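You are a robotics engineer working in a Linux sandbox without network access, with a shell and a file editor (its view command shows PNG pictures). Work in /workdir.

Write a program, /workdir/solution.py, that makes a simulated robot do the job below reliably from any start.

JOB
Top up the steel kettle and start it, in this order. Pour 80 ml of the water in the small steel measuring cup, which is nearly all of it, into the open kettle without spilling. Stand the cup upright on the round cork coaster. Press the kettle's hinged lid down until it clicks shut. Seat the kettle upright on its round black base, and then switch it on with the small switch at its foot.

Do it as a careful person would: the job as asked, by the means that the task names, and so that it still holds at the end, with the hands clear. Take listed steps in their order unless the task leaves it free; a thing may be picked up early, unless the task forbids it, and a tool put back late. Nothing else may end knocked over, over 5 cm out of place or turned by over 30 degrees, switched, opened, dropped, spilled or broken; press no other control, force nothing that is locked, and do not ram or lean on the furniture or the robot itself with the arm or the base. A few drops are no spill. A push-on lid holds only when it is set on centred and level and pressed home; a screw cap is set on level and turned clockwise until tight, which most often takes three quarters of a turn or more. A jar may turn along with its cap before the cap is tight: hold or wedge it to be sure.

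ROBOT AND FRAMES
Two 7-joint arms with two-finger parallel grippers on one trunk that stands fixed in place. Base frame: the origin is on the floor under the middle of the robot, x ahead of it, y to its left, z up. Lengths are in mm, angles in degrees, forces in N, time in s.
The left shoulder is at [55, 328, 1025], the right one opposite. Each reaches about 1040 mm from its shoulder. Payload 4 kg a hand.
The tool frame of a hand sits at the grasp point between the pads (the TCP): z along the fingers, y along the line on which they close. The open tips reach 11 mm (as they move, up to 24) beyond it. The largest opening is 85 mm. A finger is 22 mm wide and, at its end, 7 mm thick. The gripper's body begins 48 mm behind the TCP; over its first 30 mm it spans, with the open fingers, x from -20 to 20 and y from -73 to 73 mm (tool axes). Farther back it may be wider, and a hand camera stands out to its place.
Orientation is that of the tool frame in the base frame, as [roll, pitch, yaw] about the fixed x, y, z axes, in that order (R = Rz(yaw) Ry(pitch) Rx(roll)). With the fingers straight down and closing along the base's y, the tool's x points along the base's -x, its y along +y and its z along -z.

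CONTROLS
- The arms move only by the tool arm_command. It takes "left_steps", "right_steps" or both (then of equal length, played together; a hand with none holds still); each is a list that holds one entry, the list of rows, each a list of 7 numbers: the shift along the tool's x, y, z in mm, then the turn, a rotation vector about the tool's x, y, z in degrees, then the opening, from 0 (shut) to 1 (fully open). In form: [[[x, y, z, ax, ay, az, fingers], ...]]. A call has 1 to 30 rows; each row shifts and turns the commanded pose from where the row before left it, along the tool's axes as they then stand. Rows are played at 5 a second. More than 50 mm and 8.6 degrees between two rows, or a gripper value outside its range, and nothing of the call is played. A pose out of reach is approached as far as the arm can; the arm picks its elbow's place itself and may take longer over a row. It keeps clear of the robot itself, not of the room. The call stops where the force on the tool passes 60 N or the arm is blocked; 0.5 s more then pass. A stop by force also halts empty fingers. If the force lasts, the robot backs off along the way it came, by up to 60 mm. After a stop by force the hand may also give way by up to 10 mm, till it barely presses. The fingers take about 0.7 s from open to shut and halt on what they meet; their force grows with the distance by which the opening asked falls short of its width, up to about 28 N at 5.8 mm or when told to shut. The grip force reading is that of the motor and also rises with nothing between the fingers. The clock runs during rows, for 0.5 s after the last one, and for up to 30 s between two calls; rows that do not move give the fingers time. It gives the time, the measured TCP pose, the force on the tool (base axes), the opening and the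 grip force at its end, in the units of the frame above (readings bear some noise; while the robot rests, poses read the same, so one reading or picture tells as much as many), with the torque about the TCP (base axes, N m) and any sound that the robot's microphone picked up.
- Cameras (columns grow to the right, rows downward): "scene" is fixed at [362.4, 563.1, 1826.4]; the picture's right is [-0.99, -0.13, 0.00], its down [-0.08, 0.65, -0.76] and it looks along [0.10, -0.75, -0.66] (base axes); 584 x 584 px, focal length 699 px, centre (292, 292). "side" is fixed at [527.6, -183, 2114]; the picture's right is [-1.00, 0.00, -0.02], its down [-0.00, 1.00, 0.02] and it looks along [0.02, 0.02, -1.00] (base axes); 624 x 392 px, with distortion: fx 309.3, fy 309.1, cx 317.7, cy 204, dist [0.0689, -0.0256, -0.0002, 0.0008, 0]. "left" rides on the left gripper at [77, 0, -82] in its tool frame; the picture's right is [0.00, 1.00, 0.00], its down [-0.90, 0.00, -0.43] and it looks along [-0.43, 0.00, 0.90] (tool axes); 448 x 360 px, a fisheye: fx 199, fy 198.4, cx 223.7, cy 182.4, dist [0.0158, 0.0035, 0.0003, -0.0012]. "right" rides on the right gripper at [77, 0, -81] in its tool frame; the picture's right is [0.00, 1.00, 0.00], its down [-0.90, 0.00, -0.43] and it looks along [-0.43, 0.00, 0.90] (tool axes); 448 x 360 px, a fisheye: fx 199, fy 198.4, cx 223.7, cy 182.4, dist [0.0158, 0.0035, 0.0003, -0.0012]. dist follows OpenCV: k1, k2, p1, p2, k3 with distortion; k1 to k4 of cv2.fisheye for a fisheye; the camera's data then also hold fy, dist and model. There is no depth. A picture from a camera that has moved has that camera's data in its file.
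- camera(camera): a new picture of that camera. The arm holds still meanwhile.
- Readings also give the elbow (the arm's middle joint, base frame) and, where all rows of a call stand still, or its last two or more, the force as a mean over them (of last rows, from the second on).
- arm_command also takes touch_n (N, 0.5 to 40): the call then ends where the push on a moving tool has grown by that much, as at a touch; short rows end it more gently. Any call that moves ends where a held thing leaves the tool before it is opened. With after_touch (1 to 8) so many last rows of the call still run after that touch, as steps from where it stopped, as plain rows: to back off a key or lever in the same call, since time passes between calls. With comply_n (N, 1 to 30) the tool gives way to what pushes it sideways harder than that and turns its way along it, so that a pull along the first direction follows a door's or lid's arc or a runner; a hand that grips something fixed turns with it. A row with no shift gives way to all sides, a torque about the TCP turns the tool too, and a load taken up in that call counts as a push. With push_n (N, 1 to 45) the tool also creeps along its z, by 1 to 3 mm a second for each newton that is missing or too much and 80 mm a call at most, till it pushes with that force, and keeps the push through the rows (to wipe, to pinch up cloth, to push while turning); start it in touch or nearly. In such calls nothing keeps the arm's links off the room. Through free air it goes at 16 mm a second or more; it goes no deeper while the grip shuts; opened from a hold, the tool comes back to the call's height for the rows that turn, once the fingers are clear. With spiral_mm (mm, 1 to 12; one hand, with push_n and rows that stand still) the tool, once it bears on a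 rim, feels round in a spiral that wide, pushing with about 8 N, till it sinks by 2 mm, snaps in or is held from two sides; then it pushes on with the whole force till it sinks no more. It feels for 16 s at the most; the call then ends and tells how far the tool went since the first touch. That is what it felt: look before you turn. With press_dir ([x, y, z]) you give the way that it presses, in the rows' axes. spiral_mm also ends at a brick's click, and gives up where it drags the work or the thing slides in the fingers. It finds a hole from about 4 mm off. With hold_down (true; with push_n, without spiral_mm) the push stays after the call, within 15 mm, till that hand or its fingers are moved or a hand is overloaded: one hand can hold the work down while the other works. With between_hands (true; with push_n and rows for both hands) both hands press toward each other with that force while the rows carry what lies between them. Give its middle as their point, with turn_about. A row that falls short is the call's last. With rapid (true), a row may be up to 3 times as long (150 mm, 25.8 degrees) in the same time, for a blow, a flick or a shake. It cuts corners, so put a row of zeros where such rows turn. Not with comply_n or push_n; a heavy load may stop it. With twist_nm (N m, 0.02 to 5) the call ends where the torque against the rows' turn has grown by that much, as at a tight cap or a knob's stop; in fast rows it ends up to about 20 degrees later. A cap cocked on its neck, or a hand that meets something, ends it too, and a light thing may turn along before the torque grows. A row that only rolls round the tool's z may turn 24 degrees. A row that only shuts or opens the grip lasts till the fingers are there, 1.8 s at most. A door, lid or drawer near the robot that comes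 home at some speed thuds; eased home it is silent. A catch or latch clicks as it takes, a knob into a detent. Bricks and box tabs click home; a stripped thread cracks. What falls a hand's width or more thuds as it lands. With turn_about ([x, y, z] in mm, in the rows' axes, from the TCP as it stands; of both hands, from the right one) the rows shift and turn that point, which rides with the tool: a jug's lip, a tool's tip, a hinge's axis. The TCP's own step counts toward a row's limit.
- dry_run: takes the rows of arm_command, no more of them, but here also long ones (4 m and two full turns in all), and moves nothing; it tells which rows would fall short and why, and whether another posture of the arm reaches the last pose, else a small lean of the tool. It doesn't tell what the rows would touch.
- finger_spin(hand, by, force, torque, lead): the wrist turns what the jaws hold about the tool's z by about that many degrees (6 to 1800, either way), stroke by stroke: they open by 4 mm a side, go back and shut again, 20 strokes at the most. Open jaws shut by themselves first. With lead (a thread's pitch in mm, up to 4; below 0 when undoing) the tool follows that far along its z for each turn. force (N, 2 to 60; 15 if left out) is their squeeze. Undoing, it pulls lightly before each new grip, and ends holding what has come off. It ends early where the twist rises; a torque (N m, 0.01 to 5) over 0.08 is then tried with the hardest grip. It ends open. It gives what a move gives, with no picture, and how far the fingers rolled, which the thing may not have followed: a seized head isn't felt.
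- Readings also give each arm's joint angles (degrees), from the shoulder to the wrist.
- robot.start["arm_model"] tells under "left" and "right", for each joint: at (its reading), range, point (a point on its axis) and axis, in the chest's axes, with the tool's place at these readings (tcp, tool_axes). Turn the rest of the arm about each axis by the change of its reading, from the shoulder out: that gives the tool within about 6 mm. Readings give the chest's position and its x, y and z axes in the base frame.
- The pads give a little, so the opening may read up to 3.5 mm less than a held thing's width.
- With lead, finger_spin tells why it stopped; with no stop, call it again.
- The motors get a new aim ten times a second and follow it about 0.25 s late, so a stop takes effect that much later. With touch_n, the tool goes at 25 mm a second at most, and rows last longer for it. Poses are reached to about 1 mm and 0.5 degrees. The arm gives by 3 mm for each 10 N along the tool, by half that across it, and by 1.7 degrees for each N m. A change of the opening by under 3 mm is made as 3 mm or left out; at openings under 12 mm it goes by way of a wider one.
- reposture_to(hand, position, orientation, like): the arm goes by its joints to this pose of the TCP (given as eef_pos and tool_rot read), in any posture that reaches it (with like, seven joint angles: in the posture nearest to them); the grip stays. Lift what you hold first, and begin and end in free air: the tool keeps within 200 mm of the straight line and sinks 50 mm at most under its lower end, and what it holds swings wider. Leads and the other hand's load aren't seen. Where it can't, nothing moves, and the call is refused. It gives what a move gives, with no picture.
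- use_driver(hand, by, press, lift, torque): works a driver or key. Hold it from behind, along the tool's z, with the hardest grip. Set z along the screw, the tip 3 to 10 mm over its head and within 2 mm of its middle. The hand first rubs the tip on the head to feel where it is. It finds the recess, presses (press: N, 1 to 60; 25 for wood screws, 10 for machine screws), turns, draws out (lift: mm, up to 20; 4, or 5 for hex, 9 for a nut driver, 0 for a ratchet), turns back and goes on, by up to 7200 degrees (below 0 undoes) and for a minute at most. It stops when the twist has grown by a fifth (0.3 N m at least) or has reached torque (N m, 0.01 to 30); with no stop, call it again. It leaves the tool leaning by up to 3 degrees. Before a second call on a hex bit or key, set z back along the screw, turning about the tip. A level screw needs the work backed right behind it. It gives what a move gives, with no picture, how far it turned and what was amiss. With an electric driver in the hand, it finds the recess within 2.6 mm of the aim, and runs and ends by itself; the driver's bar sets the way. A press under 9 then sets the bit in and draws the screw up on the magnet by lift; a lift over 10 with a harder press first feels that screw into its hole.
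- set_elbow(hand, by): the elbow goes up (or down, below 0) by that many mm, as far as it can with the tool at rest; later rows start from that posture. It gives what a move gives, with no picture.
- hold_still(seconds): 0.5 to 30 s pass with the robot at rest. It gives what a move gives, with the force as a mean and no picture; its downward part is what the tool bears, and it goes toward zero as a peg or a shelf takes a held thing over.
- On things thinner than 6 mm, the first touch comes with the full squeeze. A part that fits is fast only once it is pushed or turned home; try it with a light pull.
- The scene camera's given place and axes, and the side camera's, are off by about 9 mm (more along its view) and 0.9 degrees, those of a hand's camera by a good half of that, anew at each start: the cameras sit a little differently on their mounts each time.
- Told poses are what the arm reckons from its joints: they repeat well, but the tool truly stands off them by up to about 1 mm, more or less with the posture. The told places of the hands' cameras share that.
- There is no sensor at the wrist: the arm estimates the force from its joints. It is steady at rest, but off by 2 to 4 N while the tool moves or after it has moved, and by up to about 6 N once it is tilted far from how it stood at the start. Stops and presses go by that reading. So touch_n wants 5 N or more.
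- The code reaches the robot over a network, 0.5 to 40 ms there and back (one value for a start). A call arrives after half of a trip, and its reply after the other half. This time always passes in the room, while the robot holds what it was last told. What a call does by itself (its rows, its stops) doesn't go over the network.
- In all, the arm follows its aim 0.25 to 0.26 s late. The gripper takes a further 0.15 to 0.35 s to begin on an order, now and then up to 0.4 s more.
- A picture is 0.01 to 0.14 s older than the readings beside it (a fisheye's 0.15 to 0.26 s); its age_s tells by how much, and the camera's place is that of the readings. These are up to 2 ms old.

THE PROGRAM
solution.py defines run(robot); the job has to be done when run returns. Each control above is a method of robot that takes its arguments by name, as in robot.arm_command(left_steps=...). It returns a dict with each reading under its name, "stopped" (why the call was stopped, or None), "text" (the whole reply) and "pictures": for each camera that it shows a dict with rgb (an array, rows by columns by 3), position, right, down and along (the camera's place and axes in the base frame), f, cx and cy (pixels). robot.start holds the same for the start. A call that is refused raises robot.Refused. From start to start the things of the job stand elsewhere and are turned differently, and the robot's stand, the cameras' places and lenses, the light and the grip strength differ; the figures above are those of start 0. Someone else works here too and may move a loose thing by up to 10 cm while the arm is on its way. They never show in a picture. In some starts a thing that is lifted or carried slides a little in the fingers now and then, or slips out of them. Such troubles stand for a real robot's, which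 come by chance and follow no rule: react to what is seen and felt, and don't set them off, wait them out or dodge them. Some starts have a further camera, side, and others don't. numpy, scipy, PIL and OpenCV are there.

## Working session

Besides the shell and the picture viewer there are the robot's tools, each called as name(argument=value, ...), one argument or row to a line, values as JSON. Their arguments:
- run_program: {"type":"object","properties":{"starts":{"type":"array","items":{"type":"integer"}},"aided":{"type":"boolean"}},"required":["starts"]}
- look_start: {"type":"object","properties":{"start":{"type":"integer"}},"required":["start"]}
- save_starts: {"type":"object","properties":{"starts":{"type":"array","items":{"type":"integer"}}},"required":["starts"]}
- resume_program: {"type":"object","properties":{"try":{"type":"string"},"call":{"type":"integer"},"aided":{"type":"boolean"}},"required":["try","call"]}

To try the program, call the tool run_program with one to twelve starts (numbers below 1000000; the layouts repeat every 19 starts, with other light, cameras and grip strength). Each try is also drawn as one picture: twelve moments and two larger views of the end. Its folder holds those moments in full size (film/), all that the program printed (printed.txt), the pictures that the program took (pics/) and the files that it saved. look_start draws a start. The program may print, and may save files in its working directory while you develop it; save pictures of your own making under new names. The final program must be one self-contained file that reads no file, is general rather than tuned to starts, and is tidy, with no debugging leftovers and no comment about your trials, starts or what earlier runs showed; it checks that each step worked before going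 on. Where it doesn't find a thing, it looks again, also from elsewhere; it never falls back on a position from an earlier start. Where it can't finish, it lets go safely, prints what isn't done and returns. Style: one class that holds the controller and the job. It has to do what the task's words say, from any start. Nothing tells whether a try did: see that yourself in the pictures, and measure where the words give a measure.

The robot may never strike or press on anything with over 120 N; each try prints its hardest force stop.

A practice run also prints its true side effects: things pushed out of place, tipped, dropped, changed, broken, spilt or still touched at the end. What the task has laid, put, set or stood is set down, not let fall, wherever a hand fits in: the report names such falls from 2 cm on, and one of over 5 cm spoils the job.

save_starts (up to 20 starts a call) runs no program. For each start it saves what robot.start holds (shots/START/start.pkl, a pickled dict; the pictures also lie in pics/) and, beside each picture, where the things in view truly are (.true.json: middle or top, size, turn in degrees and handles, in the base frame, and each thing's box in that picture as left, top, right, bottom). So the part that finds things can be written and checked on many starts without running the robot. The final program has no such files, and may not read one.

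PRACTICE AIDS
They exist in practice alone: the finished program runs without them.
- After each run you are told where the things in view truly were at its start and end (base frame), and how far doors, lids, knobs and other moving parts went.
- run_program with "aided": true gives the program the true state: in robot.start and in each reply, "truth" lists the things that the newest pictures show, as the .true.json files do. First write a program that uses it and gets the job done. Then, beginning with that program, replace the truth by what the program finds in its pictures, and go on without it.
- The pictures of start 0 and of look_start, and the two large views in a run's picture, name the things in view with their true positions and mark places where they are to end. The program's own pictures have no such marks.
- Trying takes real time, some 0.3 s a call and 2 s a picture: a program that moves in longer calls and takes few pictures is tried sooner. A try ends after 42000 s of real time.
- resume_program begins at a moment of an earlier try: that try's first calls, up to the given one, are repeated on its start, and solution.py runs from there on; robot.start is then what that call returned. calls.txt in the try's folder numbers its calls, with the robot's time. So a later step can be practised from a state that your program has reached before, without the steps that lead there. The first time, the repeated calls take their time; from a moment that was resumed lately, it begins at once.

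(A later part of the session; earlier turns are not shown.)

```bash
cd /workdir; mkdir -p dev; cat > dev/summ.py <<'E'
import json,pickle,glob,sys
import numpy as np
from PIL import Image
for s in range(19):
    d=pickle.load(open(f'shots/{s}/start.pkl','rb'))
    th={}
    for f in glob.glob(f'shots/{s}/pics/*.true.json'):
        for t in json.load(open(f))['things']: th[t['name']]=t
    print('==',s,list(d['pictures']),d['left_eef_pos'],d['right_eef_pos'],d['chest position'],d['pictures']['scene']['position'],d['pictures']['scene']['f'],d['pictures']['scene']['rgb'].shape,d['pictures']['right']['f'])
    for n in ['measuring cup','kettle','cork coaster','kettle lid','kettle base','kettle switch']:
        t=th.get(n)
        if t: print('  ',{k:v for k,v in t.items() if k not in('box','moves','tilt')})
        else: print('  ',n,'missing')
    print('   others',[(n,t.get('centre')) for n,t in th.items() if n not in ['measuring cup','kettle','cork coaster','kettle lid','kettle base','kettle switch']])
E
python3 dev/summ.py
python3 - <<'E'
import pickle,numpy as np,cv2
ims=[pickle.load(open(f'shots/{s}/start.pkl','rb'))['pictures']['scene']['rgb'] for s in range(19)]
for k in range(0,19,6):
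    t=[cv2.resize(i,(584,584)) for i in ims[k:k+6]]
    while len(t)<6: t.append(np.zeros_like(t[0]))
    m=np.vstack([np.hstack(t[:3]),np.hstack(t[3:])])
    cv2.imwrite(f'dev/m{k}.jpg',m[...,::-1],[1,90])
E
```

```text
== 0 ['scene', 'right', 'left', 'side'] [373.9, 335.1, 1129.3] [373.6, -335.7, 1129.3] [0.0, 0.1, 1024.9] [ 362.4  563.1 1826.4] 698.6 (584, 584, 3) 199.0
   {'name': 'measuring cup', 'centre': [484.0, -205.0, 940.0], 'size': [165.0, 78.0, 52.0], 'yaw': -1.0, 'foot_top_z': [914.0, 966.0], 'handles': [[533.0, -206.0, 964.0]]}
   {'name': 'kettle', 'centre': [515.0, -399.0, 1012.0], 'size': [219.0, 156.0, 196.0], 'yaw': -133.0, 'foot_top_z': [914.0, 1110.0], 'handles': [[451.0, -467.0, 1027.0]]}
   {'name': 'cork coaster', 'centre': [504.0, -3.0, 916.0], 'size': [96.0, 96.0, 5.0], 'yaw': 170.0, 'foot_top_z': [914.0, 919.0]}
   {'name': 'kettle lid', 'centre': [500.0, -415.0, 1170.0], 'handles': [[485.0, -430.0, 1190.0]], 'axis': [0.73, -0.68, 0.0], 'pivot': [494.0, -421.0, 1113.0], 'now': 81.9, 'shut_open': [0.0, 82.0]}
   {'name': 'kettle base', 'top': [841.0, -416.0, 931.0], 'size': [20.0, 20.0], 'yaw': 180.0}
   {'name': 'kettle switch', 'centre': [428.0, -351.0, 936.0], 'handles': [[423.0, -349.0, 940.0]], 'axis': [-0.23, -0.97, 0.0], 'pivot': [466.0, -359.0, 936.0], 'now': -0.0, 'shut_open': [0.0, 14.0]}
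   others [('knotted salt sachet', [525.0, 435.0, 955.0]), ('blender base dial', [717.0, -232.0, 984.0]), ('crumpled freezer bag', [620.0, 590.0, 931.0]), ('broccoli floret', [733.0, 101.0, 1013.0]), ('coffee maker brew button', [460.0, -750.0, 1186.0]), ('small cutting board', [610.0, 635.0, 916.0])]
== 1 ['scene', 'right', 'left', 'side'] [373.0, 334.9, 1129.0] [373.6, -335.5, 1129.8] [-0.1, -0.2, 1024.8] [ 500.1  676.3 1765.5] 528.3 (584, 584, 3) 199.0
   {'name': 'measuring cup', 'centre': [474.0, -164.0, 940.0], 'size': [165.0, 78.0, 52.0], 'yaw': 106.0, 'foot_top_z': [914.0, 966.0], 'handles': [[461.0, -117.0, 964.0]]}
   {'name': 'kettle', 'centre': [539.0, -350.0, 1012.0], 'size': [219.0, 156.0, 196.0], 'yaw': -180.0, 'foot_top_z': [914.0, 1110.0], 'handles': [[445.0, -350.0, 1027.0]]}
   {'name': 'cork coaster', 'centre': [473.0, 237.0, 916.0], 'size': [96.0, 96.0, 5.0], 'yaw': -35.0, 'foot_top_z': [914.0, 919.0]}
   {'name': 'kettle lid', 'centre': [517.0, -351.0, 1170.0], 'handles': [[496.0, -350.0, 1190.0]], 'axis': [0.0, -1.0, 0.0], 'pivot': [508.0, -350.0, 1113.0], 'now': 81.9, 'shut_open': [0.0, 82.0]}
   {'name': 'kettle base', 'top': [841.0, -366.0, 931.0], 'size': [20.0, 20.0], 'yaw': 180.0}
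   {'name': 'kettle switch', 'centre': [515.0, -253.0, 936.0], 'handles': [[512.0, -249.0, 940.0]], 'axis': [-0.87, -0.5, 0.0], 'pivot': [534.0, -287.0, 936.0], 'now': -0.0, 'shut_open': [0.0, 14.0]}
   others [('knotted salt sachet', [525.0, 485.0, 955.0]), ('broccoli floret', [791.0, 216.0, 1027.0]), ('blender base dial', [717.0, -182.0, 984.0]), ('crumpled freezer bag', [620.0, 640.0, 931.0])]
== 2 ['scene', 'right', 'left', 'side'] [373.7, 336.2, 1129.3] [373.1, -335.0, 1129.3] [-0.1, -0.1, 1024.8] [ 494.5  566.5 1916.3] 650.2 (584, 584, 3) 199.0
   {'name': 'measuring cup', 'centre': [513.0, -23.0, 940.0], 'size': [165.0, 78.0, 52.0], 'yaw': 94.0, 'foot_top_z': [914.0, 966.0], 'handles': [[510.0, 26.0, 964.0]]}
   {'name': 'kettle', 'centre': [511.0, -257.0, 1012.0], 'size': [219.0, 156.0, 196.0], 'yaw': -176.0, 'foot_top_z': [914.0, 1110.0], 'handles': [[417.0, -263.0, 1027.0]]}
   {'name': 'cork coaster', 'centre': [454.0, 152.0, 916.0], 'size': [96.0, 96.0, 5.0], 'yaw': -113.0, 'foot_top_z': [914.0, 919.0]}
   {'name': 'kettle lid', 'centre': [489.0, -259.0, 1170.0], 'handles': [[468.0, -260.0, 1190.0]], 'axis': [0.06, -1.0, 0.0], 'pivot': [481.0, -259.0, 1113.0], 'now': 81.9, 'shut_open': [0.0, 82.0]}
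   {'name': 'kettle base', 'top': [791.0, -366.0, 931.0], 'size': [20.0, 20.0], 'yaw': 180.0}
   {'name': 'kettle switch', 'centre': [481.0, -162.0, 936.0], 'handles': [[478.0, -158.0, 940.0]], 'axis': [-0.83, -0.55, 0.0], 'pivot': [502.0, -195.0, 936.0], 'now': -0.0, 'shut_open': [0.0, 14.0]}
   others [('knotted salt sachet', [475.0, 485.0, 955.0]), ('broccoli floret', [712.0, 116.0, 1032.0]), ('blender base dial', [667.0, -182.0, 984.0]), ('coffee maker brew button', [410.0, -700.0, 1186.0])]
== 3 ['scene', 'right', 'left', 'side'] [373.1, 335.4, 1129.1] [374.1, -334.8, 1128.9] [-0.0, -0.1, 1025.0] [ -24.2 1336.7 2039.7] 802.3 (584, 584, 3) 199.0
   {'name': 'measuring cup', 'centre': [410.0, -101.0, 940.0], 'size': [165.0, 78.0, 52.0], 'yaw': 48.0, 'foot_top_z': [914.0, 966.0], 'handles': [[443.0, -64.0, 964.0]]}
   {'name': 'kettle', 'centre': [450.0, -322.0, 1012.0], 'size': [219.0, 156.0, 196.0], 'yaw': -168.0, 'foot_top_z': [914.0, 1110.0], 'handles': [[358.0, -340.0, 1027.0]]}
   {'name': 'cork coaster', 'centre': [406.0, 248.0, 916.0], 'size': [96.0, 96.0, 5.0], 'yaw': -30.0, 'foot_top_z': [914.0, 919.0]}
   {'name': 'kettle lid', 'centre': [429.0, -326.0, 1170.0], 'handles': [[408.0, -330.0, 1190.0]], 'axis': [0.2, -0.98, 0.0], 'pivot': [420.0, -328.0, 1113.0], 'now': 81.9, 'shut_open': [0.0, 82.0]}
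   {'name': 'kettle base', 'top': [741.0, -366.0, 931.0], 'size': [20.0, 20.0], 'yaw': 180.0}
   {'name': 'kettle switch', 'centre': [407.0, -232.0, 936.0], 'handles': [[403.0, -228.0, 940.0]], 'axis': [-0.75, -0.66, 0.0], 'pivot': [433.0, -261.0, 936.0], 'now': 0.0, 'shut_open': [0.0, 14.0]}
   others [('knotted salt sachet', [425.0, 485.0, 955.0]), ('broccoli floret', [707.0, 232.0, 981.0]), ('blender base dial', [617.0, -182.0, 984.0]), ('coffee maker brew button', [360.0, -700.0, 1186.0])]
== 4 ['scene', 'right', 'left', 'side'] [373.4, 335.4, 1129.4] [374.0, -335.4, 1129.2] [-0.1, 0.0, 1024.8] [ 401.2  537.9 1934.2] 710.1 (584, 584, 3) 199.0
   {'name': 'measuring cup', 'centre': [402.0, -99.0, 940.0], 'size': [165.0, 78.0, 52.0], 'yaw': -82.0, 'foot_top_z': [914.0, 966.0], 'handles': [[409.0, -147.0, 964.0]]}
   {'name': 'kettle', 'centre': [511.0, -306.0, 1012.0], 'size': [219.0, 156.0, 196.0], 'yaw': 174.0, 'foot_top_z': [914.0, 1110.0], 'handles': [[418.0, -296.0, 1027.0]]}
   {'name': 'cork coaster', 'centre': [433.0, 63.0, 916.0], 'size': [96.0, 96.0, 5.0], 'yaw': -103.0, 'foot_top_z': [914.0, 919.0]}
   {'name': 'kettle lid', 'centre': [489.0, -305.0, 1170.0], 'handles': [[468.0, -302.0, 1190.0]], 'axis': [-0.11, -0.99, 0.0], 'pivot': [481.0, -303.0, 1113.0], 'now': 81.9, 'shut_open': [0.0, 82.0]}
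   {'name': 'kettle base', 'top': [791.0, -366.0, 931.0], 'size': [20.0, 20.0], 'yaw': 180.0}
   {'name': 'kettle switch', 'centre': [498.0, -208.0, 936.0], 'handles': [[496.0, -203.0, 940.0]], 'axis': [-0.92, -0.4, 0.0], 'pivot': [513.0, -244.0, 936.0], 'now': -0.0, 'shut_open': [0.0, 14.0]}
   others [('knotted salt sachet', [475.0, 485.0, 955.0]), ('broccoli floret', [712.0, 116.0, 1032.0]), ('blender base dial', [667.0, -182.0, 984.0]), ('coffee maker brew button', [410.0, -700.0, 1186.0]), ('crumpled freezer bag', [570.0, 640.0, 931.0])]
== 5 ['scene', 'right', 'left', 'side'] [373.8, 335.7, 1129.6] [485.5, -227.2, 1129.8] [0.1, 0.1, 1024.8] [ 139.8 -717.5 2216.7] 802.3 (584, 584, 3) 199.0
   {'name': 'measuring cup', 'centre': [403.0, -202.0, 940.0], 'size': [165.0, 78.0, 52.0], 'yaw': -13.0, 'foot_top_z': [914.0, 966.0], 'handles': [[451.0, -213.0, 964.0]]}
   {'name': 'kettle', 'centre': [439.0, -350.0, 1012.0], 'size': [219.0, 156.0, 196.0], 'yaw': -180.0, 'foot_top_z': [914.0, 1110.0], 'handles': [[345.0, -350.0, 1027.0]]}
   {'name': 'cork coaster', 'centre': [402.0, 5.0, 916.0], 'size': [96.0, 96.0, 5.0], 'yaw': -6.0, 'foot_top_z': [914.0, 919.0]}
   {'name': 'kettle lid', 'centre': [417.0, -351.0, 1170.0], 'handles': [[396.0, -350.0, 1190.0]], 'axis': [0.0, -1.0, 0.0], 'pivot': [408.0, -350.0, 1113.0], 'now': 81.9, 'shut_open': [0.0, 82.0]}
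   {'name': 'kettle base', 'centre': [741.0, -366.0, 925.0], 'size': [179.0, 179.0, 23.0], 'yaw': -150.0, 'foot_top_z': [914.0, 937.0]}
   {'name': 'kettle switch', 'centre': [415.0, -253.0, 936.0], 'handles': [[412.0, -249.0, 940.0]], 'axis': [-0.87, -0.5, 0.0], 'pivot': [434.0, -287.0, 936.0], 'now': -0.0, 'shut_open': [0.0, 14.0]}
   others [('blender base dial', [617.0, -182.0, 984.0]), ('knotted salt sachet', [425.0, 485.0, 955.0]), ('blender base', [715.0, -165.0, 996.0]), ('broccoli floret', [675.0, 164.0, 1038.0])]
== 6 ['scene', 'right', 'left', 'side'] [374.2, 335.8, 1129.2] [373.4, -335.8, 1129.1] [0.1, 0.1, 1024.9] [ -58.2 -425.5 1846.4] 590.3 (584, 584, 3) 199.0
   {'name': 'measuring cup', 'centre': [547.0, -165.0, 940.0], 'size': [165.0, 78.0, 52.0], 'yaw': -18.0, 'foot_top_z': [914.0, 966.0], 'handles': [[594.0, -180.0, 964.0]]}
   {'name': 'kettle', 'centre': [461.0, -392.0, 1012.0], 'size': [219.0, 156.0, 196.0], 'yaw': -130.0, 'foot_top_z': [914.0, 1110.0], 'handles': [[401.0, -464.0, 1027.0]]}
   {'name': 'cork coaster', 'centre': [515.0, 109.0, 916.0], 'size': [96.0, 96.0, 5.0], 'yaw': 13.0, 'foot_top_z': [914.0, 919.0]}
   {'name': 'kettle lid', 'centre': [448.0, -409.0, 1170.0], 'handles': [[434.0, -425.0, 1190.0]], 'axis': [0.77, -0.64, 0.0], 'pivot': [442.0, -415.0, 1113.0], 'now': 81.9, 'shut_open': [0.0, 82.0]}
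   {'name': 'kettle base', 'top': [791.0, -366.0, 931.0], 'size': [20.0, 20.0], 'yaw': 180.0}
   {'name': 'kettle switch', 'centre': [371.0, -349.0, 936.0], 'handles': [[366.0, -348.0, 940.0]], 'axis': [-0.17, -0.99, 0.0], 'pivot': [410.0, -356.0, 936.0], 'now': -0.0, 'shut_open': [0.0, 14.0]}
   others [('knotted salt sachet', [475.0, 485.0, 955.0]), ('broccoli floret', [700.0, 107.0, 988.0]), ('blender base dial', [667.0, -182.0, 984.0]), ('crumpled freezer bag', [570.0, 640.0, 931.0])]
== 7 ['scene', 'right', 'left', 'side'] [373.7, 335.6, 1129.0] [374.3, -335.2, 1129.3] [-0.1, -0.2, 1024.9] [ 281.6  -55.  2119.6] 691.3 (584, 584, 3) 199.0
   {'name': 'measuring cup', 'centre': [393.0, -46.0, 940.0], 'size': [165.0, 78.0, 52.0], 'yaw': 40.0, 'foot_top_z': [914.0, 966.0], 'handles': [[430.0, -15.0, 964.0]]}
   {'name': 'kettle', 'centre': [449.0, -308.0, 1012.0], 'size': [219.0, 156.0, 196.0], 'yaw': -158.0, 'foot_top_z': [914.0, 1110.0], 'handles': [[362.0, -343.0, 1027.0]]}
   {'name': 'cork coaster', 'centre': [419.0, 108.0, 916.0], 'size': [96.0, 96.0, 5.0], 'yaw': 177.0, 'foot_top_z': [914.0, 919.0]}
   {'name': 'kettle lid', 'centre': [429.0, -317.0, 1170.0], 'handles': [[409.0, -324.0, 1190.0]], 'axis': [0.37, -0.93, 0.0], 'pivot': [421.0, -319.0, 1113.0], 'now': 81.9, 'shut_open': [0.0, 82.0]}
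   {'name': 'kettle base', 'top': [778.0, -385.0, 931.0], 'size': [20.0, 20.0], 'yaw': -122.0}
   {'name': 'kettle switch', 'centre': [391.0, -227.0, 936.0], 'handles': [[387.0, -224.0, 940.0]], 'axis': [-0.62, -0.78, 0.0], 'pivot': [421.0, -252.0, 936.0], 'now': 0.0, 'shut_open': [0.0, 14.0]}
   others [('knotted salt sachet', [425.0, 485.0, 955.0]), ('broccoli floret', [650.0, 107.0, 988.0]), ('blender base dial', [617.0, -182.0, 984.0])]
== 8 ['scene', 'right', 'left', 'side'] [373.7, 335.9, 1129.6] [373.6, -335.4, 1129.1] [0.1, -0.2, 1025.1] [  354.2 -1100.3  1936.8] 802.3 (584, 584, 3) 199.0
   {'name': 'measuring cup', 'centre': [579.0, -211.0, 940.0], 'size': [165.0, 78.0, 52.0], 'yaw': 106.0, 'foot_top_z': [914.0, 966.0], 'handles': [[566.0, -165.0, 964.0]]}
   {'name': 'kettle', 'centre': [489.0, -400.0, 1012.0], 'size': [219.0, 156.0, 196.0], 'yaw': -180.0, 'foot_top_z': [914.0, 1110.0], 'handles': [[395.0, -400.0, 1027.0]]}
   {'name': 'cork coaster', 'centre': [450.0, 44.0, 916.0], 'size': [96.0, 96.0, 5.0], 'yaw': -64.0, 'foot_top_z': [914.0, 919.0]}
   {'name': 'kettle lid', 'centre': [467.0, -401.0, 1170.0], 'handles': [[446.0, -400.0, 1190.0]], 'axis': [0.0, -1.0, 0.0], 'pivot': [458.0, -400.0, 1113.0], 'now': 81.9, 'shut_open': [0.0, 82.0]}
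   {'name': 'kettle base', 'top': [791.0, -416.0, 931.0], 'size': [20.0, 20.0], 'yaw': 180.0}
   {'name': 'kettle switch', 'centre': [465.0, -303.0, 936.0], 'handles': [[462.0, -299.0, 940.0]], 'axis': [-0.87, -0.5, 0.0], 'pivot': [484.0, -337.0, 936.0], 'now': -0.0, 'shut_open': [0.0, 14.0]}
   others [('knotted salt sachet', [475.0, 435.0, 955.0]), ('blender base dial', [667.0, -232.0, 984.0]), ('broccoli floret', [712.0, 66.0, 1032.0]), ('crumpled freezer bag', [570.0, 590.0, 931.0]), ('small cutting board', [560.0, 635.0, 916.0])]
== 9 ['scene', 'right', 'left', 'side'] [373.8, 335.2, 1129.4] [373.8, -335.6, 1129.6] [-0.1, -0.1, 1024.9] [ 487.8 -786.  1744.7] 682.5 (584, 584, 3) 199.0
   {'name': 'measuring cup', 'centre': [459.0, -58.0, 940.0], 'size': [165.0, 78.0, 52.0], 'yaw': -106.0, 'foot_top_z': [914.0, 966.0], 'handles': [[446.0, -104.0, 964.0]]}
   {'name': 'kettle', 'centre': [471.0, -289.0, 1012.0], 'size': [219.0, 156.0, 196.0], 'yaw': -166.0, 'foot_top_z': [914.0, 1110.0], 'handles': [[381.0, -311.0, 1027.0]]}
   {'name': 'cork coaster', 'centre': [470.0, 142.0, 916.0], 'size': [96.0, 96.0, 5.0], 'yaw': 50.0, 'foot_top_z': [914.0, 919.0]}
   {'name': 'kettle lid', 'centre': [451.0, -294.0, 1170.0], 'handles': [[430.0, -299.0, 1190.0]], 'axis': [0.24, -0.97, 0.0], 'pivot': [442.0, -296.0, 1113.0], 'now': 81.9, 'shut_open': [0.0, 82.0]}
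   {'name': 'kettle base', 'top': [791.0, -366.0, 931.0], 'size': [20.0, 20.0], 'yaw': 180.0}
   {'name': 'kettle switch', 'centre': [425.0, -201.0, 936.0], 'handles': [[421.0, -197.0, 940.0]], 'axis': [-0.72, -0.69, 0.0], 'pivot': [452.0, -229.0, 936.0], 'now': -0.0, 'shut_open': [0.0, 14.0]}
   others [('knotted salt sachet', [475.0, 485.0, 955.0]), ('broccoli floret', [700.0, 107.0, 988.0]), ('blender base dial', [667.0, -182.0, 984.0]), ('crumpled freezer bag', [570.0, 640.0, 931.0])]
== 10 ['scene', 'right', 'left', 'side'] [373.9, 334.9, 1129.6] [484.8, -226.4, 1129.8] [-0.0, -0.1, 1024.8] [ 357.3 -606.7 1904.1] 670.2 (584, 584, 3) 199.0
   {'name': 'measuring cup', 'centre': [388.0, -155.0, 940.0], 'size': [165.0, 78.0, 52.0], 'yaw': 109.0, 'foot_top_z': [914.0, 966.0], 'handles': [[372.0, -109.0, 964.0]]}
   {'name': 'kettle', 'centre': [439.0, -350.0, 1012.0], 'size': [219.0, 156.0, 196.0], 'yaw': -180.0, 'foot_top_z': [914.0, 1110.0], 'handles': [[345.0, -350.0, 1027.0]]}
   {'name': 'cork coaster', 'centre': [443.0, 221.0, 916.0], 'size': [96.0, 96.0, 5.0], 'yaw': -134.0, 'foot_top_z': [914.0, 919.0]}
   {'name': 'kettle lid', 'centre': [417.0, -351.0, 1170.0], 'handles': [[396.0, -350.0, 1190.0]], 'axis': [0.0, -1.0, 0.0], 'pivot': [408.0, -350.0, 1113.0], 'now': 81.9, 'shut_open': [0.0, 82.0]}
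   {'name': 'kettle base', 'centre': [741.0, -366.0, 925.0], 'size': [179.0, 179.0, 23.0], 'yaw': -150.0, 'foot_top_z': [914.0, 937.0]}
   {'name': 'kettle switch', 'centre': [415.0, -253.0, 936.0], 'handles': [[412.0, -249.0, 940.0]], 'axis': [-0.87, -0.5, 0.0], 'pivot': [434.0, -287.0, 936.0], 'now': -0.0, 'shut_open': [0.0, 14.0]}
   others [('blender base dial', [617.0, -182.0, 984.0]), ('knotted salt sachet', [425.0, 485.0, 955.0]), ('blender base', [715.0, -165.0, 996.0]), ('broccoli floret', [675.0, 164.0, 1038.0])]
== 11 ['scene', 'right', 'left', 'side'] [373.7, 335.3, 1129.5] [374.2, -336.0, 1129.6] [-0.1, -0.0, 1025.0] [ 338.6 -719.8 1774.3] 693.6 (584, 584, 3) 199.0
   {'name': 'measuring cup', 'centre': [567.0, -194.0, 940.0], 'size': [165.0, 78.0, 52.0], 'yaw': 164.0, 'foot_top_z': [914.0, 966.0], 'handles': [[521.0, -180.0, 964.0]]}
   {'name': 'kettle', 'centre': [503.0, -381.0, 1012.0], 'size': [219.0, 156.0, 196.0], 'yaw': 172.0, 'foot_top_z': [914.0, 1110.0], 'handles': [[410.0, -368.0, 1027.0]]}
   {'name': 'cork coaster', 'centre': [513.0, -21.0, 916.0], 'size': [96.0, 96.0, 5.0], 'yaw': -149.0, 'foot_top_z': [914.0, 919.0]}
   {'name': 'kettle lid', 'centre': [481.0, -379.0, 1170.0], 'handles': [[461.0, -375.0, 1190.0]], 'axis': [-0.15, -0.99, 0.0], 'pivot': [473.0, -377.0, 1113.0], 'now': 81.9, 'shut_open': [0.0, 82.0]}
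   {'name': 'kettle base', 'top': [841.0, -366.0, 931.0], 'size': [20.0, 20.0], 'yaw': 180.0}
   {'name': 'kettle switch', 'centre': [493.0, -282.0, 936.0], 'handles': [[492.0, -278.0, 940.0]], 'axis': [-0.93, -0.36, 0.0], 'pivot': [508.0, -319.0, 936.0], 'now': -0.0, 'shut_open': [0.0, 14.0]}
   others [('knotted salt sachet', [525.0, 485.0, 955.0]), ('broccoli floret', [791.0, 216.0, 1027.0]), ('blender base dial', [717.0, -182.0, 984.0]), ('crumpled freezer bag', [620.0, 640.0, 931.0])]
== 12 ['scene', 'right', 'left', 'side'] [373.8, 334.7, 1129.2] [373.4, -335.3, 1129.2] [0.2, -0.0, 1024.7] [ 483.1  547.7 1918.9] 601.5 (584, 584, 3) 199.0
   {'name': 'measuring cup', 'centre': [545.0, 61.0, 940.0], 'size': [165.0, 78.0, 52.0], 'yaw': -103.0, 'foot_top_z': [914.0, 966.0], 'handles': [[535.0, 13.0, 964.0]]}
   {'name': 'kettle', 'centre': [463.0, -322.0, 1012.0], 'size': [219.0, 156.0, 196.0], 'yaw': 178.0, 'foot_top_z': [914.0, 1110.0], 'handles': [[369.0, -319.0, 1027.0]]}
   {'name': 'cork coaster', 'centre': [419.0, 174.0, 916.0], 'size': [96.0, 96.0, 5.0], 'yaw': 80.0, 'foot_top_z': [914.0, 919.0]}
   {'name': 'kettle lid', 'centre': [441.0, -322.0, 1170.0], 'handles': [[420.0, -321.0, 1190.0]], 'axis': [-0.03, -1.0, 0.0], 'pivot': [433.0, -321.0, 1113.0], 'now': 81.9, 'shut_open': [0.0, 82.0]}
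   {'name': 'kettle base', 'top': [791.0, -366.0, 931.0], 'size': [20.0, 20.0], 'yaw': 180.0}
   {'name': 'kettle switch', 'centre': [441.0, -225.0, 936.0], 'handles': [[439.0, -220.0, 940.0]], 'axis': [-0.88, -0.47, 0.0], 'pivot': [460.0, -259.0, 936.0], 'now': -0.0, 'shut_open': [0.0, 14.0]}
   others [('knotted salt sachet', [475.0, 485.0, 955.0]), ('broccoli floret', [712.0, 116.0, 1032.0]), ('blender base dial', [667.0, -182.0, 984.0]), ('coffee maker brew button', [410.0, -700.0, 1186.0]), ('crumpled freezer bag', [570.0, 640.0, 931.0])]
== 13 ['scene', 'right', 'left', 'side'] [373.7, 336.0, 1129.1] [373.3, -335.6, 1129.0] [-0.2, 0.0, 1025.0] [ 162.8 -940.8 2037.9] 730.5 (584, 584, 3) 199.0
   {'name': 'measuring cup', 'centre': [544.0, -122.0, 940.0], 'size': [165.0, 78.0, 52.0], 'yaw': 55.0, 'foot_top_z': [914.0, 966.0], 'handles': [[572.0, -82.0, 964.0]]}
   {'name': 'kettle', 'centre': [513.0, -371.0, 1012.0], 'size': [219.0, 156.0, 196.0], 'yaw': -178.0, 'foot_top_z': [914.0, 1110.0], 'handles': [[419.0, -375.0, 1027.0]]}
   {'name': 'cork coaster', 'centre': [470.0, 235.0, 916.0], 'size': [96.0, 96.0, 5.0], 'yaw': 103.0, 'foot_top_z': [914.0, 919.0]}
   {'name': 'kettle lid', 'centre': [491.0, -373.0, 1170.0], 'handles': [[470.0, -373.0, 1190.0]], 'axis': [0.04, -1.0, 0.0], 'pivot': [483.0, -372.0, 1113.0], 'now': 81.9, 'shut_open': [0.0, 82.0]}
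   {'name': 'kettle base', 'top': [878.0, -384.0, 931.0], 'size': [20.0, 20.0], 'yaw': -119.0}
   {'name': 'kettle switch', 'centre': [485.0, -276.0, 936.0], 'handles': [[482.0, -271.0, 940.0]], 'axis': [-0.85, -0.53, 0.0], 'pivot': [506.0, -309.0, 936.0], 'now': -0.0, 'shut_open': [0.0, 14.0]}
   others [('knotted salt sachet', [525.0, 485.0, 955.0]), ('coffee maker brew button', [460.0, -700.0, 1186.0]), ('broccoli floret', [791.0, 216.0, 1027.0]), ('blender base dial', [717.0, -182.0, 984.0]), ('crumpled freezer bag', [620.0, 640.0, 931.0])]
== 14 ['scene', 'right', 'left', 'side'] [373.7, 335.3, 1129.7] [373.8, -335.0, 1129.1] [-0.1, 0.1, 1024.8] [ 372.6  507.  1930.5] 737.5 (584, 584, 3) 199.0
   {'name': 'measuring cup', 'centre': [458.0, -100.0, 940.0], 'size': [165.0, 78.0, 52.0], 'yaw': -180.0, 'foot_top_z': [914.0, 966.0], 'handles': [[409.0, -100.0, 964.0]]}
   {'name': 'kettle', 'centre': [464.0, -310.0, 1012.0], 'size': [219.0, 156.0, 196.0], 'yaw': -118.0, 'foot_top_z': [914.0, 1110.0], 'handles': [[421.0, -393.0, 1027.0]]}
   {'name': 'cork coaster', 'centre': [519.0, 25.0, 916.0], 'size': [96.0, 96.0, 5.0], 'yaw': 39.0, 'foot_top_z': [914.0, 919.0]}
   {'name': 'kettle lid', 'centre': [455.0, -329.0, 1170.0], 'handles': [[444.0, -348.0, 1190.0]], 'axis': [0.89, -0.46, 0.0], 'pivot': [450.0, -336.0, 1113.0], 'now': 81.9, 'shut_open': [0.0, 82.0]}
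   {'name': 'kettle base', 'top': [791.0, -366.0, 931.0], 'size': [20.0, 20.0], 'yaw': 180.0}
   {'name': 'kettle switch', 'centre': [368.0, -286.0, 936.0], 'handles': [[363.0, -286.0, 940.0]], 'axis': [0.04, -1.0, 0.0], 'pivot': [407.0, -285.0, 936.0], 'now': -0.0, 'shut_open': [0.0, 14.0]}
   others [('knotted salt sachet', [475.0, 485.0, 955.0]), ('broccoli floret', [700.0, 107.0, 988.0]), ('blender base dial', [667.0, -182.0, 984.0]), ('crumpled freezer bag', [570.0, 640.0, 931.0])]
== 15 ['scene', 'right', 'left', 'side'] [373.6, 335.4, 1129.4] [485.3, -226.5, 1129.3] [0.1, -0.1, 1024.9] [  87.  -700.9 1710.3] 681.1 (584, 584, 3) 199.0
   {'name': 'measuring cup', 'centre': [418.0, -169.0, 940.0], 'size': [165.0, 78.0, 52.0], 'yaw': 22.0, 'foot_top_z': [914.0, 966.0], 'handles': [[463.0, -150.0, 964.0]]}
   {'name': 'kettle', 'centre': [439.0, -350.0, 1012.0], 'size': [219.0, 156.0, 196.0], 'yaw': -180.0, 'foot_top_z': [914.0, 1110.0], 'handles': [[345.0, -350.0, 1027.0]]}
   {'name': 'cork coaster', 'centre': [476.0, 13.0, 916.0], 'size': [96.0, 96.0, 5.0], 'yaw': -12.0, 'foot_top_z': [914.0, 919.0]}
   {'name': 'kettle lid', 'centre': [417.0, -351.0, 1170.0], 'handles': [[396.0, -350.0, 1190.0]], 'axis': [0.0, -1.0, 0.0], 'pivot': [408.0, -350.0, 1113.0], 'now': 81.9, 'shut_open': [0.0, 82.0]}
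   {'name': 'kettle base', 'centre': [741.0, -366.0, 925.0], 'size': [179.0, 179.0, 23.0], 'yaw': -150.0, 'foot_top_z': [914.0, 937.0]}
   {'name': 'kettle switch', 'centre': [415.0, -253.0, 936.0], 'handles': [[412.0, -249.0, 940.0]], 'axis': [-0.87, -0.5, 0.0], 'pivot': [434.0, -287.0, 936.0], 'now': -0.0, 'shut_open': [0.0, 14.0]}
   others [('blender base dial', [617.0, -182.0, 984.0]), ('knotted salt sachet', [425.0, 485.0, 955.0]), ('blender base', [715.0, -165.0, 996.0]), ('broccoli floret', [675.0, 164.0, 1038.0])]
== 16 ['scene', 'right', 'left', 'side'] [373.8, 335.7, 1129.8] [485.2, -226.9, 1129.4] [0.0, -0.1, 1025.0] [ 172.4 -575.7 1892.5] 574.4 (584, 584, 3) 199.0
   {'name': 'measuring cup', 'centre': [415.0, -176.0, 940.0], 'size': [165.0, 78.0, 52.0], 'yaw': 8.0, 'foot_top_z': [914.0, 966.0], 'handles': [[463.0, -169.0, 964.0]]}
   {'name': 'kettle', 'centre': [439.0, -350.0, 1012.0], 'size': [219.0, 156.0, 196.0], 'yaw': -180.0, 'foot_top_z': [914.0, 1110.0], 'handles': [[345.0, -350.0, 1027.0]]}
   {'name': 'cork coaster', 'centre': [364.0, 65.0, 916.0], 'size': [96.0, 96.0, 5.0], 'yaw': -97.0, 'foot_top_z': [914.0, 919.0]}
   {'name': 'kettle lid', 'centre': [417.0, -351.0, 1170.0], 'handles': [[396.0, -350.0, 1190.0]], 'axis': [0.0, -1.0, 0.0], 'pivot': [408.0, -350.0, 1113.0], 'now': 81.9, 'shut_open': [0.0, 82.0]}
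   {'name': 'kettle base', 'centre': [741.0, -366.0, 925.0], 'size': [179.0, 179.0, 23.0], 'yaw': -150.0, 'foot_top_z': [914.0, 937.0]}
   {'name': 'kettle switch', 'centre': [415.0, -253.0, 936.0], 'handles': [[412.0, -249.0, 940.0]], 'axis': [-0.87, -0.5, 0.0], 'pivot': [434.0, -287.0, 936.0], 'now': -0.0, 'shut_open': [0.0, 14.0]}
   others [('blender base dial', [617.0, -182.0, 984.0]), ('knotted salt sachet', [425.0, 485.0, 955.0]), ('blender base', [715.0, -165.0, 996.0]), ('broccoli floret', [675.0, 164.0, 1038.0])]
== 17 ['scene', 'right', 'left', 'side'] [373.9, 335.0, 1128.7] [485.5, -226.6, 1129.5] [-0.1, 0.0, 1024.9] [ 111.6 -745.4 2178.6] 791.7 (584, 584, 3) 199.0
   {'name': 'measuring cup', 'centre': [420.0, -163.0, 940.0], 'size': [165.0, 78.0, 52.0], 'yaw': -126.0, 'foot_top_z': [914.0, 966.0], 'handles': [[392.0, -203.0, 964.0]]}
   {'name': 'kettle', 'centre': [439.0, -350.0, 1012.0], 'size': [219.0, 156.0, 196.0], 'yaw': -180.0, 'foot_top_z': [914.0, 1110.0], 'handles': [[345.0, -350.0, 1027.0]]}
   {'name': 'cork coaster', 'centre': [436.0, 261.0, 916.0], 'size': [96.0, 96.0, 5.0], 'yaw': -89.0, 'foot_top_z': [914.0, 919.0]}
   {'name': 'kettle lid', 'centre': [417.0, -351.0, 1170.0], 'handles': [[396.0, -350.0, 1190.0]], 'axis': [0.0, -1.0, 0.0], 'pivot': [408.0, -350.0, 1113.0], 'now': 81.9, 'shut_open': [0.0, 82.0]}
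   {'name': 'kettle base', 'centre': [741.0, -366.0, 925.0], 'size': [179.0, 179.0, 23.0], 'yaw': -150.0, 'foot_top_z': [914.0, 937.0]}
   {'name': 'kettle switch', 'centre': [415.0, -253.0, 936.0], 'handles': [[412.0, -249.0, 940.0]], 'axis': [-0.87, -0.5, 0.0], 'pivot': [434.0, -287.0, 936.0], 'now': -0.0, 'shut_open': [0.0, 14.0]}
   others [('blender base dial', [617.0, -182.0, 984.0]), ('knotted salt sachet', [425.0, 485.0, 955.0]), ('blender base', [715.0, -165.0, 996.0]), ('broccoli floret', [675.0, 164.0, 1038.0])]
== 18 ['scene', 'right', 'left', 'side'] [374.0, 335.4, 1129.6] [374.1, -335.1, 1129.4] [0.1, -0.0, 1024.8] [ 469.3  608.5 1798.3] 593.9 (584, 584, 3) 199.0
   {'name': 'measuring cup', 'centre': [509.0, -157.0, 940.0], 'size': [165.0, 78.0, 52.0], 'yaw': -113.0, 'foot_top_z': [914.0, 966.0], 'handles': [[490.0, -202.0, 964.0]]}
   {'name': 'kettle', 'centre': [498.0, -386.0, 1012.0], 'size': [219.0, 156.0, 196.0], 'yaw': -179.0, 'foot_top_z': [914.0, 1110.0], 'handles': [[404.0, -388.0, 1027.0]]}
   {'name': 'cork coaster', 'centre': [571.0, 116.0, 916.0], 'size': [96.0, 96.0, 5.0], 'yaw': 155.0, 'foot_top_z': [914.0, 919.0]}
   {'name': 'kettle lid', 'centre': [476.0, -387.0, 1170.0], 'handles': [[455.0, -387.0, 1190.0]], 'axis': [0.01, -1.0, 0.0], 'pivot': [468.0, -387.0, 1113.0], 'now': 81.9, 'shut_open': [0.0, 82.0]}
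   {'name': 'kettle base', 'top': [841.0, -366.0, 931.0], 'size': [20.0, 20.0], 'yaw': 180.0}
   {'name': 'kettle switch', 'centre': [472.0, -290.0, 936.0], 'handles': [[470.0, -286.0, 940.0]], 'axis': [-0.86, -0.51, 0.0], 'pivot': [492.0, -324.0, 936.0], 'now': -0.0, 'shut_open': [0.0, 14.0]}
   others [('knotted salt sachet', [525.0, 485.0, 955.0]), ('coffee maker brew button', [460.0, -700.0, 1186.0]), ('broccoli floret', [791.0, 216.0, 1027.0]), ('blender base dial', [717.0, -182.0, 984.0]), ('crumpled freezer bag', [620.0, 640.0, 931.0])]
```

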